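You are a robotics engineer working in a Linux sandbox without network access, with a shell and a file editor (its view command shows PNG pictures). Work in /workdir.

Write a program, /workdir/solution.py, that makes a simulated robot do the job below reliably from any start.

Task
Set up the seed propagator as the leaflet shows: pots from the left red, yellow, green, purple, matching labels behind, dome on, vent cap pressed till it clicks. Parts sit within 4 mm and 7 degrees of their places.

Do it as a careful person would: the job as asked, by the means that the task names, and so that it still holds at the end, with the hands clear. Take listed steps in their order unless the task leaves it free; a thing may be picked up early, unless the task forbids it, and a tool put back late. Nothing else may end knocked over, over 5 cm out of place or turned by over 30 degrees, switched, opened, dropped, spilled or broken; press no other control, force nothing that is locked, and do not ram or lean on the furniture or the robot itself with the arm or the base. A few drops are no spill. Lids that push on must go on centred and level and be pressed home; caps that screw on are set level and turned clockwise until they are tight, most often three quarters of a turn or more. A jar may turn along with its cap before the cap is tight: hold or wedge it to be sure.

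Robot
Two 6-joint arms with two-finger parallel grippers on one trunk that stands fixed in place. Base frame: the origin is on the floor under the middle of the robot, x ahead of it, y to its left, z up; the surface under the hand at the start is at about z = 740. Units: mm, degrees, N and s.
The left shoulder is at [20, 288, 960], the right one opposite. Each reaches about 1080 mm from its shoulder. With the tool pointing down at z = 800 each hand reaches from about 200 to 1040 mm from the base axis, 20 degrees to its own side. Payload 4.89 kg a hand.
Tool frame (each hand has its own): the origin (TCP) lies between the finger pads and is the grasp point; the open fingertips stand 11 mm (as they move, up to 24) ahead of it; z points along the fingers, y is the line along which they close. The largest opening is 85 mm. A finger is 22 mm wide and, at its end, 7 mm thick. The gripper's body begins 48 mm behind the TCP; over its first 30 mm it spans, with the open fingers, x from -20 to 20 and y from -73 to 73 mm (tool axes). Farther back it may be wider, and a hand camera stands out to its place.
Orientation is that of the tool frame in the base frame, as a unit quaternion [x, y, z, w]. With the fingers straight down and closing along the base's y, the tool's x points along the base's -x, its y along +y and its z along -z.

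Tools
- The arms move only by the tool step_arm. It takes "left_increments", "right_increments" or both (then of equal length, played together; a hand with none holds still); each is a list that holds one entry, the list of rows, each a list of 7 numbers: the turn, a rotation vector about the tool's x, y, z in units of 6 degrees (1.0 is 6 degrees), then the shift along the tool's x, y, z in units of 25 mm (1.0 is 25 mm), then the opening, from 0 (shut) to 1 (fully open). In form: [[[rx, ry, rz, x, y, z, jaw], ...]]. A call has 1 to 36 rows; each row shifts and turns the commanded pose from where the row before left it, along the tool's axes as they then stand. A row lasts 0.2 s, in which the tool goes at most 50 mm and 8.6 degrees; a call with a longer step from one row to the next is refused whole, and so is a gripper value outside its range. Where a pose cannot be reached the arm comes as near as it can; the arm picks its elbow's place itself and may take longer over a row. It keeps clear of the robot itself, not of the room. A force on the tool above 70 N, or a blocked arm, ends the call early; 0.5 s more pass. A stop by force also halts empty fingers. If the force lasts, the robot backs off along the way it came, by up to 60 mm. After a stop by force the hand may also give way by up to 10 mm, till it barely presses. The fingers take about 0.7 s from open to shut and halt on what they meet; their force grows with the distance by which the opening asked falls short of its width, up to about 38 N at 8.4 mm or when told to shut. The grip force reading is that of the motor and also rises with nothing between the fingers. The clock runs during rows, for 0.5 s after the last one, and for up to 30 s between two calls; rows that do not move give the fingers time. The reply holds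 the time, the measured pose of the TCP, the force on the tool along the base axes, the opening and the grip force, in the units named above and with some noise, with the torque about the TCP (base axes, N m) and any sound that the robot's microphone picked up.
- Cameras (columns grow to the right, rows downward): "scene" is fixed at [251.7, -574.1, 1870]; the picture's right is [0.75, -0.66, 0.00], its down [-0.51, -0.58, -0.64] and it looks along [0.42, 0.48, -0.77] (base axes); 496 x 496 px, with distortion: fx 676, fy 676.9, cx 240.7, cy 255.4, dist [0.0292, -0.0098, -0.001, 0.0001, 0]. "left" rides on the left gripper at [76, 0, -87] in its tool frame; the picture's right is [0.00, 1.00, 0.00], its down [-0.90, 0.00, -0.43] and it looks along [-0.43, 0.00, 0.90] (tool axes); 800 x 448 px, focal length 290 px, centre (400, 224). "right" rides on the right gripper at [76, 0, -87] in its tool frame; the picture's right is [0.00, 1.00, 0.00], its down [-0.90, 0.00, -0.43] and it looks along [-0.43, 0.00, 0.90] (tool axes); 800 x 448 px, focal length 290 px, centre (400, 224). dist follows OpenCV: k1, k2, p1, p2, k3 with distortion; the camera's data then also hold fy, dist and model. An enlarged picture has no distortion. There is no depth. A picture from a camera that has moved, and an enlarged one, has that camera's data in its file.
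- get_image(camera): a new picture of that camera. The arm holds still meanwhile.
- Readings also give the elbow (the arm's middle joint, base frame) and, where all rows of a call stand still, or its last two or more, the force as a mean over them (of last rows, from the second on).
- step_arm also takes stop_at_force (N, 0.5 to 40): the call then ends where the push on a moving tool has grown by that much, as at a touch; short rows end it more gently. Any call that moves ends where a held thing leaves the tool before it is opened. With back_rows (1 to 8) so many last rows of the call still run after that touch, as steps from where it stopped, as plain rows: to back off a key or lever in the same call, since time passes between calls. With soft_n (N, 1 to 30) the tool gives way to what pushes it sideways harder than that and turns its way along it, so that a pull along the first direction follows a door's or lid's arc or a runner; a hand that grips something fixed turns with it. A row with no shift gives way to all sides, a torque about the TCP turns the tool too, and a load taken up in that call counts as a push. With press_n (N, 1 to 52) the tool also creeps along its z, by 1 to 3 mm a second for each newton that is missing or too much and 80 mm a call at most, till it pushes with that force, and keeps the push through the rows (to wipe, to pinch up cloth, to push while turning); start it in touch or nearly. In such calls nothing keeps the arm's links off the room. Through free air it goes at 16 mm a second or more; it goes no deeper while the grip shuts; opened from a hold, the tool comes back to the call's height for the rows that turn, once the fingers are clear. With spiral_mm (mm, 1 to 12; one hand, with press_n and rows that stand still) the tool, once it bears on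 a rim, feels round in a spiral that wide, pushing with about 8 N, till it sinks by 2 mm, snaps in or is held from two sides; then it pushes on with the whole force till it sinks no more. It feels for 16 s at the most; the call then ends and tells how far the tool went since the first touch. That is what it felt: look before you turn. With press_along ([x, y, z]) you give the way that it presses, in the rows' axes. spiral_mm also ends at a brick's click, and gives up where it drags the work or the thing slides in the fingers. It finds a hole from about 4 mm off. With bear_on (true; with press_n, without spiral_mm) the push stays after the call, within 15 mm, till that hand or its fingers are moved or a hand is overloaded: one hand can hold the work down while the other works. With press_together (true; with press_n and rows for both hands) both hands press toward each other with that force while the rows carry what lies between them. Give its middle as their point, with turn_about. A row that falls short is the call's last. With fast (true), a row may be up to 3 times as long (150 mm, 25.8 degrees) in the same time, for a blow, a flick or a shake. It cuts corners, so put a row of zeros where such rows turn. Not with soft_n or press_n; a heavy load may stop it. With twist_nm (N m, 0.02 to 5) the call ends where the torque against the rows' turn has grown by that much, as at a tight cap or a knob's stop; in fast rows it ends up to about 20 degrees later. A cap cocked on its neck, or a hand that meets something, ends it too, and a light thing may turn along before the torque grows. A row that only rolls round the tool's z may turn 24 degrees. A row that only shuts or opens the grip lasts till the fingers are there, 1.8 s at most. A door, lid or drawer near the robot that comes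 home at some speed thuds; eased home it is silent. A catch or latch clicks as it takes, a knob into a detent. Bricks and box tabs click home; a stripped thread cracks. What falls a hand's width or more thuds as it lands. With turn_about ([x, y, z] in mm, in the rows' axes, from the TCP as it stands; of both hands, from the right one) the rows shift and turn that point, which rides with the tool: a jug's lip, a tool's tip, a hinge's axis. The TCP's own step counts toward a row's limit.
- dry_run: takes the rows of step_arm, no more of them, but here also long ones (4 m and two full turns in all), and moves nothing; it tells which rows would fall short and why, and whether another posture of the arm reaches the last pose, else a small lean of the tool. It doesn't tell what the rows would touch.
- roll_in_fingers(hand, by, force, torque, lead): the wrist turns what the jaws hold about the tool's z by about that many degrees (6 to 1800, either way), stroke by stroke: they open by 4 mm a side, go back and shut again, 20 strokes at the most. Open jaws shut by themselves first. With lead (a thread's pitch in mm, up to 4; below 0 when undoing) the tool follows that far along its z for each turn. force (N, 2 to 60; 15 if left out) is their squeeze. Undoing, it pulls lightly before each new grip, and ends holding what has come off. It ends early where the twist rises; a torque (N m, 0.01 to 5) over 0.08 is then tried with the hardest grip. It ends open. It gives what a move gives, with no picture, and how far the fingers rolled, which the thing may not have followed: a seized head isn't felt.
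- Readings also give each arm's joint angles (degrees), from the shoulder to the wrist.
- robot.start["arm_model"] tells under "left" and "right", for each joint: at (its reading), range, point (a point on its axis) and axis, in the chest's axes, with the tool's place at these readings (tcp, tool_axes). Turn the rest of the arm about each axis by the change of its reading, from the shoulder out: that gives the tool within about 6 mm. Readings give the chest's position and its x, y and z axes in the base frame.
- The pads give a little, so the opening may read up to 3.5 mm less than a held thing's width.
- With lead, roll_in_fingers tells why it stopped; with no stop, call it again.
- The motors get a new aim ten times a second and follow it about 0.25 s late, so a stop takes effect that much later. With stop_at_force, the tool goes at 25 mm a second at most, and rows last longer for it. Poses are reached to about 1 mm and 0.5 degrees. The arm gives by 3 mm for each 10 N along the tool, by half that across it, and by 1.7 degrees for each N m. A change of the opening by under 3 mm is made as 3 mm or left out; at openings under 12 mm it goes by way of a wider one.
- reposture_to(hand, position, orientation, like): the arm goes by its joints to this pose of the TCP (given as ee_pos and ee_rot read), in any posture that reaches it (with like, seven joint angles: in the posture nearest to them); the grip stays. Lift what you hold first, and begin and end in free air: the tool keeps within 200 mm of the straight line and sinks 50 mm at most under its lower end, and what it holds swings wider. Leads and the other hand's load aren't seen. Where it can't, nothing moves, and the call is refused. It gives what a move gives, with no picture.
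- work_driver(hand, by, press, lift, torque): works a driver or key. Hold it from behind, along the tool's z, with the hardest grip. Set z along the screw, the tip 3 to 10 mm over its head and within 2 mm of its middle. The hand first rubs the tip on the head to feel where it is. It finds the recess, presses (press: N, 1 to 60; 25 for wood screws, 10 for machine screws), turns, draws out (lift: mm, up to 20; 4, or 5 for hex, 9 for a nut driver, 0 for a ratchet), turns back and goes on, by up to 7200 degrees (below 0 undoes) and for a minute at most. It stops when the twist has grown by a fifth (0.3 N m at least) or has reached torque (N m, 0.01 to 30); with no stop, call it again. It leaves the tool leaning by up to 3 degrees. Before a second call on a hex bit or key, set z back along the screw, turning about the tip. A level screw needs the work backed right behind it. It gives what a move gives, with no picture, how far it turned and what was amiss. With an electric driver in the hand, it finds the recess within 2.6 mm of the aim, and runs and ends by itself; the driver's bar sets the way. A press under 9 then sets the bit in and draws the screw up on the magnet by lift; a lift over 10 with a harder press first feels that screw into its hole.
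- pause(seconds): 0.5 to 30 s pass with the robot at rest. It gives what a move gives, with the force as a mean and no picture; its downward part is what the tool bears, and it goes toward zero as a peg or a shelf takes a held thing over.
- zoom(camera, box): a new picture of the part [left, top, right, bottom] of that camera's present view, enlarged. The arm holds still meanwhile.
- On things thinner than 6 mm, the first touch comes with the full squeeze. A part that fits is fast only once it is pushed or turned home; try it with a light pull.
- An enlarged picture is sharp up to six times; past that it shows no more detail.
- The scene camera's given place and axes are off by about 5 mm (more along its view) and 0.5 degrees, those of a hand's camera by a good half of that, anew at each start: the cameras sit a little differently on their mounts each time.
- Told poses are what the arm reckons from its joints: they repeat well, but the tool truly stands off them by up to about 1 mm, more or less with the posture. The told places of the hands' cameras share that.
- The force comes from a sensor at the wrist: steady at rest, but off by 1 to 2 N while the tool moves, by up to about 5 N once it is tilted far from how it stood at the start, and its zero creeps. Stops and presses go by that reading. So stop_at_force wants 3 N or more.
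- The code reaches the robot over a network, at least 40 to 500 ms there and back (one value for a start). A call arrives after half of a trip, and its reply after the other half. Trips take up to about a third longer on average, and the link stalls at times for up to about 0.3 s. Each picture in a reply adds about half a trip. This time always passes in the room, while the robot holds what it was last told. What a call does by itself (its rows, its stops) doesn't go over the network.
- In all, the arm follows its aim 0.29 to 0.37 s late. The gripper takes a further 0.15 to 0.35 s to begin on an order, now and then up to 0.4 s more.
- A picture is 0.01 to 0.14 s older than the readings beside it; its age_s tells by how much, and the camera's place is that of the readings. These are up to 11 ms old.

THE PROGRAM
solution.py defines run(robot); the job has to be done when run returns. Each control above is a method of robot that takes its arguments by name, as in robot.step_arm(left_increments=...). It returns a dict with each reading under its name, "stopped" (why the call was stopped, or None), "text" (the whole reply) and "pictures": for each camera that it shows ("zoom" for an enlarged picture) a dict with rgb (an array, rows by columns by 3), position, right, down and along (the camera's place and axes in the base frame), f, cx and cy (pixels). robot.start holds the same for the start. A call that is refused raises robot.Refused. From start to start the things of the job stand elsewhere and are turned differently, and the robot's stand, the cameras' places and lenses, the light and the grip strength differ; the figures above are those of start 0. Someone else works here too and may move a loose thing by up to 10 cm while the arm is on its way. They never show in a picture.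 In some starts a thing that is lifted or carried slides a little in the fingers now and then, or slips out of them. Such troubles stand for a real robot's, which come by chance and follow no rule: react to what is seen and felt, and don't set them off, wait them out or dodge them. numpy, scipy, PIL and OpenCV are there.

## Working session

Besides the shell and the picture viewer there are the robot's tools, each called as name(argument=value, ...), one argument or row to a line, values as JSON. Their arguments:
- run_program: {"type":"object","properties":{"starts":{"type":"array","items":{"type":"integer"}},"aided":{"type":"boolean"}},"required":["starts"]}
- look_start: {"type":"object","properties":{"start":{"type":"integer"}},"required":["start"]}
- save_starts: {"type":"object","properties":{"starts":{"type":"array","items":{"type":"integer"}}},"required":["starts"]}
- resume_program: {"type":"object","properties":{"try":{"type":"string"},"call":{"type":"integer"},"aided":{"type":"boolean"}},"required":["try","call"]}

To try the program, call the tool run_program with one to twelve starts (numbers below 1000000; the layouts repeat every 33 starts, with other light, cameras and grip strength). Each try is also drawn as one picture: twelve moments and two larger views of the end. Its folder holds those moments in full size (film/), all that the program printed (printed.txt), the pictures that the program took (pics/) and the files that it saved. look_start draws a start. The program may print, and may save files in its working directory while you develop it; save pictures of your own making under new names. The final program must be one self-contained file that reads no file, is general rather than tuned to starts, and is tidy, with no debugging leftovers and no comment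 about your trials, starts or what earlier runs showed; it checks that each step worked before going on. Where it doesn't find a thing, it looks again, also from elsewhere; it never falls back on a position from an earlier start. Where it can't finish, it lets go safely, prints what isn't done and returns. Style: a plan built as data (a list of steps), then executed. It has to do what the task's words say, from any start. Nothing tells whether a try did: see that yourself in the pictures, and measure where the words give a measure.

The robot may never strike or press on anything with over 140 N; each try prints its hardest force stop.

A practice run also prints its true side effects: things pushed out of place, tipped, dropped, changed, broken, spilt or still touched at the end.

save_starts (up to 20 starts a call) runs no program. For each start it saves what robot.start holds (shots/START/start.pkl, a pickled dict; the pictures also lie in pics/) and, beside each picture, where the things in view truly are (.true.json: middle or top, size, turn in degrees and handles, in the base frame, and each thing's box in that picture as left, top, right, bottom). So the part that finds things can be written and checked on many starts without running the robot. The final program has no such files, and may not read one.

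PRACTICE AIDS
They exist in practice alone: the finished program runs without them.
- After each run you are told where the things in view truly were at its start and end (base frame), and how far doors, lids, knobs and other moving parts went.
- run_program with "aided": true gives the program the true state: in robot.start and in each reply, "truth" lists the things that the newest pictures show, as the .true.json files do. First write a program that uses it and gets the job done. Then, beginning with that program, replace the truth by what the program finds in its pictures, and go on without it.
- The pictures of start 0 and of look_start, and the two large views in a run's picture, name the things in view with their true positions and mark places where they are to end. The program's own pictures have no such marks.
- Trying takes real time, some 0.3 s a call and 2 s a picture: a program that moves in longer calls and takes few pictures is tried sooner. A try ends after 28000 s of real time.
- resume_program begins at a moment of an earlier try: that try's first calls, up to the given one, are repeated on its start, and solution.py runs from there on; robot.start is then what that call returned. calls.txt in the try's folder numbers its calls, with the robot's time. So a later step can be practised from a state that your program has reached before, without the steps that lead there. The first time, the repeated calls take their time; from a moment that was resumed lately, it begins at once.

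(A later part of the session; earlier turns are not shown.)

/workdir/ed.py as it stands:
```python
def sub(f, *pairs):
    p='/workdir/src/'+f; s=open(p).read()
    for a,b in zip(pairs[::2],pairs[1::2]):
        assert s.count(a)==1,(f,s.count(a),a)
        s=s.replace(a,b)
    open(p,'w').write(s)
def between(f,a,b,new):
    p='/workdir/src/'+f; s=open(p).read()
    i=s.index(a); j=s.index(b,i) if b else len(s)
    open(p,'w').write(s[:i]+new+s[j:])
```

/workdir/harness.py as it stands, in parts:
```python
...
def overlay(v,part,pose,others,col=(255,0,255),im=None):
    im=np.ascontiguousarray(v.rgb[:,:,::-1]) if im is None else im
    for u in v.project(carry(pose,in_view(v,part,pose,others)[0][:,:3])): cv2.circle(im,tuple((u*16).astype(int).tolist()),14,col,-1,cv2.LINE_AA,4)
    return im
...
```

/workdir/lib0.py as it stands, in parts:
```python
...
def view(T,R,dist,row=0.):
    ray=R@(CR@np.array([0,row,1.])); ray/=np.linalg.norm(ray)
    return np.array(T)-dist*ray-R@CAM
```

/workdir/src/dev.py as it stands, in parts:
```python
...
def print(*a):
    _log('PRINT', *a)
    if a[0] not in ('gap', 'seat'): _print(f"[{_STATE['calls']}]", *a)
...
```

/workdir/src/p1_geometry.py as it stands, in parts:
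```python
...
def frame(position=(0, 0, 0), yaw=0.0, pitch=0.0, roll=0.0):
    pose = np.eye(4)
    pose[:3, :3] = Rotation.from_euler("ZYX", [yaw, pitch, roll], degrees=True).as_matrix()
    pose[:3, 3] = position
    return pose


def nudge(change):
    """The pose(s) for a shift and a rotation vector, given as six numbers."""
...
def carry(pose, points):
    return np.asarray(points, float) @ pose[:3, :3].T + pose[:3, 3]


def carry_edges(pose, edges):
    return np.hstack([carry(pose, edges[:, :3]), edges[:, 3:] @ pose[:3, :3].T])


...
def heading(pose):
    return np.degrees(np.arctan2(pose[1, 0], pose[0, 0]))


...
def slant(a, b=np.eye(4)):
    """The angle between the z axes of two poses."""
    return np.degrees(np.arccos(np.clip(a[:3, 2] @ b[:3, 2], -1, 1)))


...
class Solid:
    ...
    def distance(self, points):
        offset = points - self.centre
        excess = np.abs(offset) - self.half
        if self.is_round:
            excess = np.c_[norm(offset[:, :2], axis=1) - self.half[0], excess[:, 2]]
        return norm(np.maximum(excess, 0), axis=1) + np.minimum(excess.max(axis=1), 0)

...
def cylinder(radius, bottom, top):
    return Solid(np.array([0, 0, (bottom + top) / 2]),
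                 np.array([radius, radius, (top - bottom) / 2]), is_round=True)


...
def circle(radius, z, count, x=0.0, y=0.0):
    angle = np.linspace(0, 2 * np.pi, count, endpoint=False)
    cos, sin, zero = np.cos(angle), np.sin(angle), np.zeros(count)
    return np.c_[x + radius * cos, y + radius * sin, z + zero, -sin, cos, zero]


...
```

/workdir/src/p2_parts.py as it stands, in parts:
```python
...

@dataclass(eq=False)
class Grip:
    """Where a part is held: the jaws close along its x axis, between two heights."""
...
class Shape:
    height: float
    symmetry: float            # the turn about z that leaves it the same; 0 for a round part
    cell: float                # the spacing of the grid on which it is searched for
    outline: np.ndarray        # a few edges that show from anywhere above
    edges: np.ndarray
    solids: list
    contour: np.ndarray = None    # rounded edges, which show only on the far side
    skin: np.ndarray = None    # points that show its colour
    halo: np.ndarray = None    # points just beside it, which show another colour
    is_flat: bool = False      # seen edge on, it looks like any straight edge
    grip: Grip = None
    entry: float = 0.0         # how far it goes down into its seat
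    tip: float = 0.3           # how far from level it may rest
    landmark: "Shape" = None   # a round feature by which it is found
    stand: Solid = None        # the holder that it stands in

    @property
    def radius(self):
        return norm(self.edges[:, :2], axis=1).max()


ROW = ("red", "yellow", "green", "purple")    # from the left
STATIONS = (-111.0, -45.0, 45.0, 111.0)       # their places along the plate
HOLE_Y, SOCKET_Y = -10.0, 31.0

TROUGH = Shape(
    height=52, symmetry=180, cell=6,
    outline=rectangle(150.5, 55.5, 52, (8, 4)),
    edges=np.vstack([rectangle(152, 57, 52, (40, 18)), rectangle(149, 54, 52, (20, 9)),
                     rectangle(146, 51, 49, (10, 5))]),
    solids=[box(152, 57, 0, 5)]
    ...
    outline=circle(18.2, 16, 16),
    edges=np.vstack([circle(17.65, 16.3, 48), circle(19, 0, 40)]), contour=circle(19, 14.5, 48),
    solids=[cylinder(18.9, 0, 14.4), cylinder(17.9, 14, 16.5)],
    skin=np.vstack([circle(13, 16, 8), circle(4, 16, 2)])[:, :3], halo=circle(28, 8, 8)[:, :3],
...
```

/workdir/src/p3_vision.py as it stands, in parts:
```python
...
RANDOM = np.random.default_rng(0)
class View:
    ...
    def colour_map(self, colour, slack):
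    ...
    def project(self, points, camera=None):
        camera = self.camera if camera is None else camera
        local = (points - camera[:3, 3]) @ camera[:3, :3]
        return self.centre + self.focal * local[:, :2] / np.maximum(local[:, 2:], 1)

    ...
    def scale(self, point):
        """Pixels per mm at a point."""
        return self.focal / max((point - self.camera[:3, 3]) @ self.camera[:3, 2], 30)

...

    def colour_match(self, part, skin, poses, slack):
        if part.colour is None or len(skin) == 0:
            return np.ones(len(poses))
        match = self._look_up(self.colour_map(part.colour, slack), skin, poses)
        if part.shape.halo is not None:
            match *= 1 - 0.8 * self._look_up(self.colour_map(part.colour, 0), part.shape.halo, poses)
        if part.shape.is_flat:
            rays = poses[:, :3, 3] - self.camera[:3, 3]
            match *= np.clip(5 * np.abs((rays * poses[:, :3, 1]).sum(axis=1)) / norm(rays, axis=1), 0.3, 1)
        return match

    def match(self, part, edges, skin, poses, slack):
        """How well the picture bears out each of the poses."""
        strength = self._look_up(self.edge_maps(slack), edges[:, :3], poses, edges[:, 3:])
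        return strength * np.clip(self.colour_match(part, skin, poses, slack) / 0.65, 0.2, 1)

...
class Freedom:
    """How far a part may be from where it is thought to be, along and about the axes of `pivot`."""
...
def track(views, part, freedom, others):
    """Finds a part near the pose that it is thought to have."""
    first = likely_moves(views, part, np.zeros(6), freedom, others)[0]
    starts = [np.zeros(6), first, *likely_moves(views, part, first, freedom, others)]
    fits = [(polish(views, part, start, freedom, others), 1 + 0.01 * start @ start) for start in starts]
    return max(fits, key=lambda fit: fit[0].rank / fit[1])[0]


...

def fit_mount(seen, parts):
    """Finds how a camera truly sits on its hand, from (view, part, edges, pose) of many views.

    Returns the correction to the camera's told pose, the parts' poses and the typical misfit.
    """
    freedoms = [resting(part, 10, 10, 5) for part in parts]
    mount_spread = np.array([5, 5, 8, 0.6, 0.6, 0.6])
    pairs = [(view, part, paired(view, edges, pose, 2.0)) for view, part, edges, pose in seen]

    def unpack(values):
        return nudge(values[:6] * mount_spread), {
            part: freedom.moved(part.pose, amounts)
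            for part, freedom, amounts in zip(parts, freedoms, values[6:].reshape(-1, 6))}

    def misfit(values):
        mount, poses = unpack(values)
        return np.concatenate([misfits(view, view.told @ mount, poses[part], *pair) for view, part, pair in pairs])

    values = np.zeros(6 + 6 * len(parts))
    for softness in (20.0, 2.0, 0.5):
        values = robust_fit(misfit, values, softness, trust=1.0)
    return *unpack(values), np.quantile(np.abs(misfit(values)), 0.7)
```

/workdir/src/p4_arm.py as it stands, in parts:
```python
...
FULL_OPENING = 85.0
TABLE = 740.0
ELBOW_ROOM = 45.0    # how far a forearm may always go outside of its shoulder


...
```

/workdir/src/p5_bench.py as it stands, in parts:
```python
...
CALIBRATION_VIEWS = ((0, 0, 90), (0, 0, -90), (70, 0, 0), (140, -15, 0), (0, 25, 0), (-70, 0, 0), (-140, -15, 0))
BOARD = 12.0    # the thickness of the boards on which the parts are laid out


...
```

View /workdir/tmp/a.png

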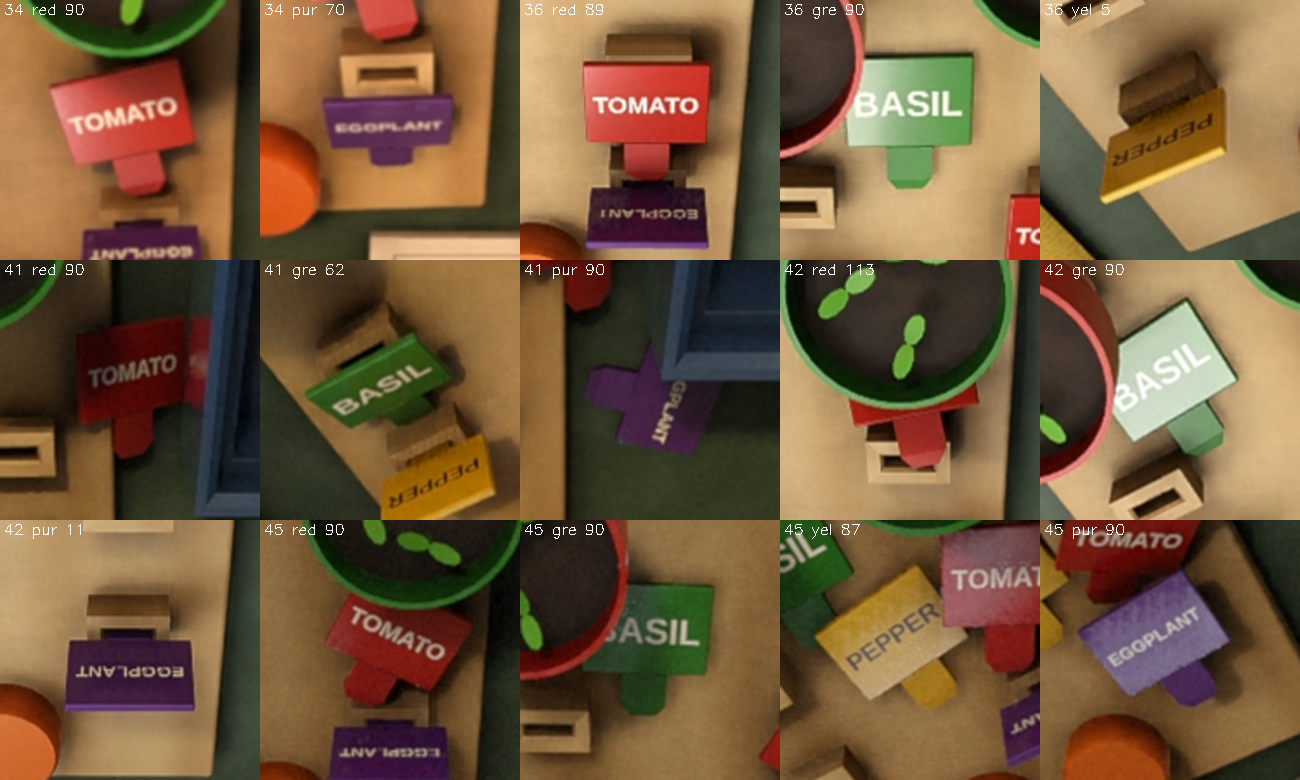

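```bash
cd /workdir && cat > /tmp/e4.py <<'EOF'
import sys; sys.path.insert(0,'/workdir')
from ed import *
sub('p2_parts.py',
'''    edges=np.vstack([circle(17.65, 16.3, 48), circle(19, 0, 40)]), contour=circle(19, 14.5, 48),
    solids=[cylinder(18.9, 0, 14.4), cylinder(17.9, 14, 16.5)],''',
'''    edges=np.vstack([circle(17.65, 16.3, 48), circle(19, 0, 40), circle(14, 0, 24), circle(11.3, 3, 20)]),
    contour=circle(19, 14.5, 48),
    solids=[cylinder(18.9, 2.9, 14.4), cylinder(17.9, 14, 16.5)],''',
'''    @property
    def radius(self):
        return norm(self.edges[:, :2], axis=1).max()
''','''    @property
    def radius(self):
        return norm(self.edges[:, :2], axis=1).max()

    @property
    def centre(self):
        return self.edges[:, :3].mean(axis=0)

    def slop(self, size):
        """The shifts along its axes and the turns about them that move its edges by about `size`."""
        squares = self.edges[:, :3].var(axis=0)
        turns = np.degrees(size / np.sqrt(squares.sum() - squares))
        return np.r_[size, size, size, turns * (1, 1, bool(self.symmetry))]
''')
sub('p3_vision.py','''@dataclass
class Sighting:''','''def adrift(part, size):
    """The freedom of a part that may move any way."""
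    return Freedom(part.pose @ frame(part.shape.centre), part.shape.slop(size))


@dataclass
class Sighting:''',
'''def fit_mount(''','''def scatter(views, part, target, reach, others):
    """Random poses round a spot: a small part lies any way where its colour shows, a large one tips."""
    if part.shape.radius > 50:
        changes = RANDOM.normal(size=(40000, 6)) * (reach / 4, reach / 4, 25, 30, 10, 20)
        turns = nudge(changes * (0, 0, 0, 1, 1, 1))
        return nudge(changes * (1, 1, 1, 0, 0, 0)) @ frame(target, heading(part.pose)) @ turns
    spots = target + RANDOM.normal(size=(150000, 3)) * (reach / 2, reach / 2, 0)
    spots[:, 2] = RANDOM.uniform(TABLE, TABLE + 150, len(spots))
    likeness = np.mean([view.blobs(part.colour, spots) for view in views], axis=0)
    best = np.argsort(-likeness)[:6000]
    spots, likeness = spots[best], likeness[best].clip(0.01) ** 3
    for pose, solid in others:
        likeness[solid.distance(carry(inv(pose), spots)) < (0 if solid.is_clear else 2)] *= 1e-3
    poses = np.tile(np.eye(4), (30000, 1, 1))
    poses[:, :3, 3] = spots[RANDOM.choice(len(spots), len(poses), p=likeness / likeness.sum())]
    poses[:, :3, :3] = Rotation.from_quat(RANDOM.normal(size=(len(poses), 4))).as_matrix()
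    return poses


def search_fallen(views, part, target, others, reach):
    """Looks round a spot for a part that may lie any way, by letting random poses settle on its edges."""
    shape = part.shape
    back = frame(-shape.centre)
    edges = carry_edges(back, shape.edges[::len(shape.edges) // 80 + 1])

    def merits(poses, size):
        flat = poses.reshape(-1, 4, 4) @ back
        return np.mean([view.match(part, shape.edges[::len(shape.edges) // 80 + 1], shape.skin, flat,
                                   int(round(0.6 * size * view.scale(target)))) for view in views],
                       axis=0).reshape(poses.shape[:-2])

    sizes = np.array([6, 6, 5, 4, 4, 3, 3, 2, 2, 1.5, 1.5]) * (1 if shape.radius < 50 else 1.6)
    poses = scatter(views, part, target, reach, others)
    poses = poses[np.argsort(-merits(poses, sizes[0]))[:80]]
    for size in sizes:
        changes = RANDOM.normal(size=(len(poses), 80, 6)) * shape.slop(0.55 * size)
        changes[:, 0] = 0
        trials = poses[:, None] @ nudge(changes.reshape(-1, 6)).reshape(len(poses), -1, 4, 4)
        marks = merits(trials, size)
        poses = trials[np.arange(len(poses)), marks.argmax(axis=1)][np.argsort(-marks.max(axis=1))]
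    fits = []
    while len(poses) and len(fits) < 6:
        guess = replace(part, pose=poses[0] @ back)
        fits.append(track(views, guess, adrift(guess, 2), others))
        poses = poses[norm((poses - poses[0])[:, :3] @ (0, 0, 15, 1), axis=1) > 5]
    return max(fits, key=lambda fit: fit.rank)


def fit_mount(''',
'''    def colour_match(self''','''    def blobs(self, colour, points):
        """How much each point looks like the middle of a small thing of that colour."""
        likeness = self.colour_map(colour, 0)
        near, wide = (cv2.blur(likeness, (int(size * self.scale(points.mean(axis=0))) + 1,) * 2) for size in (16, 110))
        pixels = np.clip(self.project(points), 0, self.size - 1).astype(int)
        return (near - 0.8 * wide)[pixels[:, 1], pixels[:, 0]]

    def colour_match(self''')
sub('p4_arm.py','TABLE = 740.0\n','')
sub('p2_parts.py','ROW = (','TABLE = 740.0\nBOARD = 12.0    # the thickness of the boards on which the parts are laid out\nROW = (')
sub('p5_bench.py','BOARD = 12.0    # the thickness of the boards on which the parts are laid out\n','')
EOF
python3 /tmp/e4.py; cat > t_fall.py <<'EOF'
from harness import *
import os
only=os.environ.get('ONLY','')
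for r in sys.argv[1:]:
  for f,views,part,others in fits(r):
    if f['kind'] in ('drop','search_fallen') and f['truth'] and only in f['name']:
        V=views(); t=f['truth']; t0=time.time()
        tgt=f['target'] if f['kind']=='drop' else f['arg']
        if part.shape.radius>50 and f['kind']=='drop': tgt=np.r_[tgt[:2],790]
        s=search_fallen(V,part,tgt,others,130)
        e=carry(s.pose,(0,0,part.shape.height/2))-t['centre']
        ok=norm(e)<4 and abs(slant(s.pose)-t['tilt'])<6
        print(r[-2:],f['call'],f['name'],'ok ' if ok else 'BAD','plain' if s.is_plain else 'weak',f"h{s.share:.2f} s{s.support:.2f} c{s.colour:.2f} m{s.merit:.2f}",e.round(1),f"t{slant(s.pose):.0f}/{t['tilt']} {time.time()-t0:.0f}s",flush=True)
        if not ok or os.environ.get('ALL'):
            cv2.imwrite(f"tmp/f{r[-2:]}_{f['call']}.jpg",np.hstack([cv2.getRectSubPix(overlay(v,part,s.pose,others),(260,260) if part.shape.radius<50 else (520,400),tuple(v.project(np.array([t['centre']],float))[0].tolist())) for v in V]))
EOF
(python3 t_fall.py 018_start34 018_start36 > tmp/o1 & python3 t_fall.py 018_start41 018_start42 018_start45 > tmp/o2; wait); cat tmp/o1 tmp/o2 | sort -k3,4 | sed 's/  */ /g'
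```

```text
36 200 dome BAD weak h0.86 s0.43 c1.00 m0.43 [ 49. -260.9 -50.6] t78/93 4s
41 177 dome BAD weak h0.89 s0.37 c1.00 m0.41 [ 16.2 -264.3 19.6] t7/93 5s
42 182 dome BAD weak h0.85 s0.38 c1.00 m0.45 [ 97. -301.3 -31. ] t88/93 4s
45 198 dome BAD weak h0.84 s0.36 c1.00 m0.40 [ -42.6 -280.3 -1.6] t101/93 3s
34 184 dome ok plain h0.90 s0.79 c1.00 m0.63 [ 2.1 -0.5 0.4] t10/10 5s
36 71 green label BAD weak h0.77 s0.43 c0.63 m0.37 [-50.8 22.4 1.6] t80/90 4s
41 65 green label ok plain h1.00 s0.82 c0.93 m0.61 [ 1.9 -0.1 -0.2] t62/62 5s
42 71 green label BAD weak h0.37 s0.54 c0.77 m0.61 [ 2.7 78.3 -19.1] t54/90 4s
45 71 green label BAD weak h0.77 s0.50 c0.68 m0.49 [-2.2 0.2 5.4] t91/90 3s
34 114 green pot ok plain h1.00 s0.93 c0.91 m0.77 [ 2.6 -0.5 0.3] t0/0 4s
36 132 green pot ok plain h1.00 s0.96 c0.81 m0.70 [-1.6 -0.2 0.3] t0/0 4s
41 109 green pot ok plain h1.00 s0.93 c0.90 m0.80 [1.3 0.8 1.1] t0/0 4s
42 114 green pot ok plain h1.00 s0.73 c0.90 m0.77 [ 2.6 1.3 -0. ] t1/0 4s
45 130 green pot ok plain h1.00 s0.67 c0.99 m0.74 [-0.1 -0.9 0.8] t1/0 3s
34 167 plate BAD plain h1.00 s0.71 c1.00 m0.69 [ 1.9 -24.9 -23.8] t136/29 5s
36 183 plate ok plain h0.96 s0.80 c1.00 m0.71 [-1.1 -1. -0.6] t27/27 5s
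41 160 plate ok plain h0.96 s0.95 c1.00 m0.80 [1. 1. 0.8] t0/0 5s
42 165 plate ok weak h0.97 s0.56 c1.00 m0.66 [1.4 0.1 2.4] t27/27 6s
45 181 plate ok plain h0.97 s0.72 c1.00 m0.65 [ 1. -1.9 0.3] t28/28 3s
34 97 purple label ok plain h1.00 s0.87 c0.98 m0.67 [ 2.7 0.3 -0.9] t71/70 4s
36 113 purple label ok plain h1.00 s0.94 c0.83 m0.75 [-2.3 -1. 0.5] t0/0 4s
41 92 purple label ok plain h0.79 s0.82 c0.92 m0.67 [ 2.2 0.3 -0.3] t92/90 4s
42 97 purple label ok weak h0.65 s0.77 c0.99 m0.80 [ 3.6 0.2 -1.5] t11/11 4s
45 113 purple label ok plain h1.00 s0.83 c0.71 m0.65 [-0. -1.5 1.1] t90/90 2s
34 80 red label ok plain h0.95 s0.80 c0.78 m0.66 [ 2.4 0.1 -0.6] t91/90 4s
36 54 red label ok plain h1.00 s0.83 c0.66 m0.56 [-2. -1.2 0.1] t90/89 3s
41 48 red label ok plain h0.84 s0.77 c0.86 m0.65 [0.6 0.7 0.8] t92/90 4s
42 54 red label BAD weak h0.52 s0.52 c0.82 m0.43 [ -16.6 -105.7 18.5] t52/113 3s
45 54 red label ok plain h0.78 s0.77 c0.85 m0.64 [-1. -1. 1.9] t90/90 3s
34 149 red pot ok plain h1.00 s0.97 c1.00 m0.81 [0.2 1.3 1.6] t0/0 3s
36 166 red pot ok plain h1.00 s0.83 c0.91 m0.81 [-1.7 -0.1 0.5] t0/0 3s
41 143 red pot ok plain h1.00 s0.73 c0.99 m0.62 [0.9 0.1 0.3] t76/76 5s
42 148 red pot BAD weak h1.00 s0.31 c0.63 m0.24 [199.8 2.8 9.2] t80/76 3s
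45 164 red pot ok plain h1.00 s0.73 c0.99 m0.73 [-0. -1.4 0.9] t1/0 2s
36 96 yellow label ok plain h1.00 s0.87 c0.96 m0.74 [-1.7 -0.8 0.8] t5/5 4s
45 96 yellow label ok plain h1.00 s0.64 c0.80 m0.62 [-0.7 -1.9 2.3] t86/87 3s
34 131 yellow pot ok plain h1.00 s0.81 c0.91 m0.79 [1.8 0. 0.5] t0/0 3s
36 149 yellow pot ok plain h1.00 s0.96 c0.70 m0.68 [-1.9 -0.1 -0.1] t0/0 3s
41 126 yellow pot ok plain h1.00 s0.97 c0.97 m0.82 [0.9 0.3 1.3] t0/0 3s
42 131 yellow pot ok plain h1.00 s0.71 c0.82 m0.75 [ 1.6 -0.1 1.2] t1/0 4s
45 147 yellow pot ok plain h1.00 s0.65 c0.97 m0.76 [-0.3 -1. 1.3] t3/0 2s
```

```bash
cd /workdir && ALL=1 ONLY=plate python3 t_fall.py 018_start42 018_start34 && python3 - <<'EOF'
import cv2,numpy as np
a=cv2.imread('/workdir/tmp/f34_167.jpg'); b=cv2.imread('/workdir/tmp/f42_165.jpg')
c=np.hstack([cv2.imread('/workdir/tmp/f36_71.jpg'),cv2.imread('/workdir/tmp/f45_71.jpg')])
cv2.imwrite('/workdir/tmp/a.png',np.vstack([a,b,c]))
EOF
```

```text
42 165 plate ok  weak h0.98 s0.57 c1.00 m0.65 [1.6 0.3 2. ] t27/27 3s
34 167 plate ok  plain h0.97 s0.78 c1.00 m0.63 [ 1.8 -0.3  0.4] t30/29 2s
```

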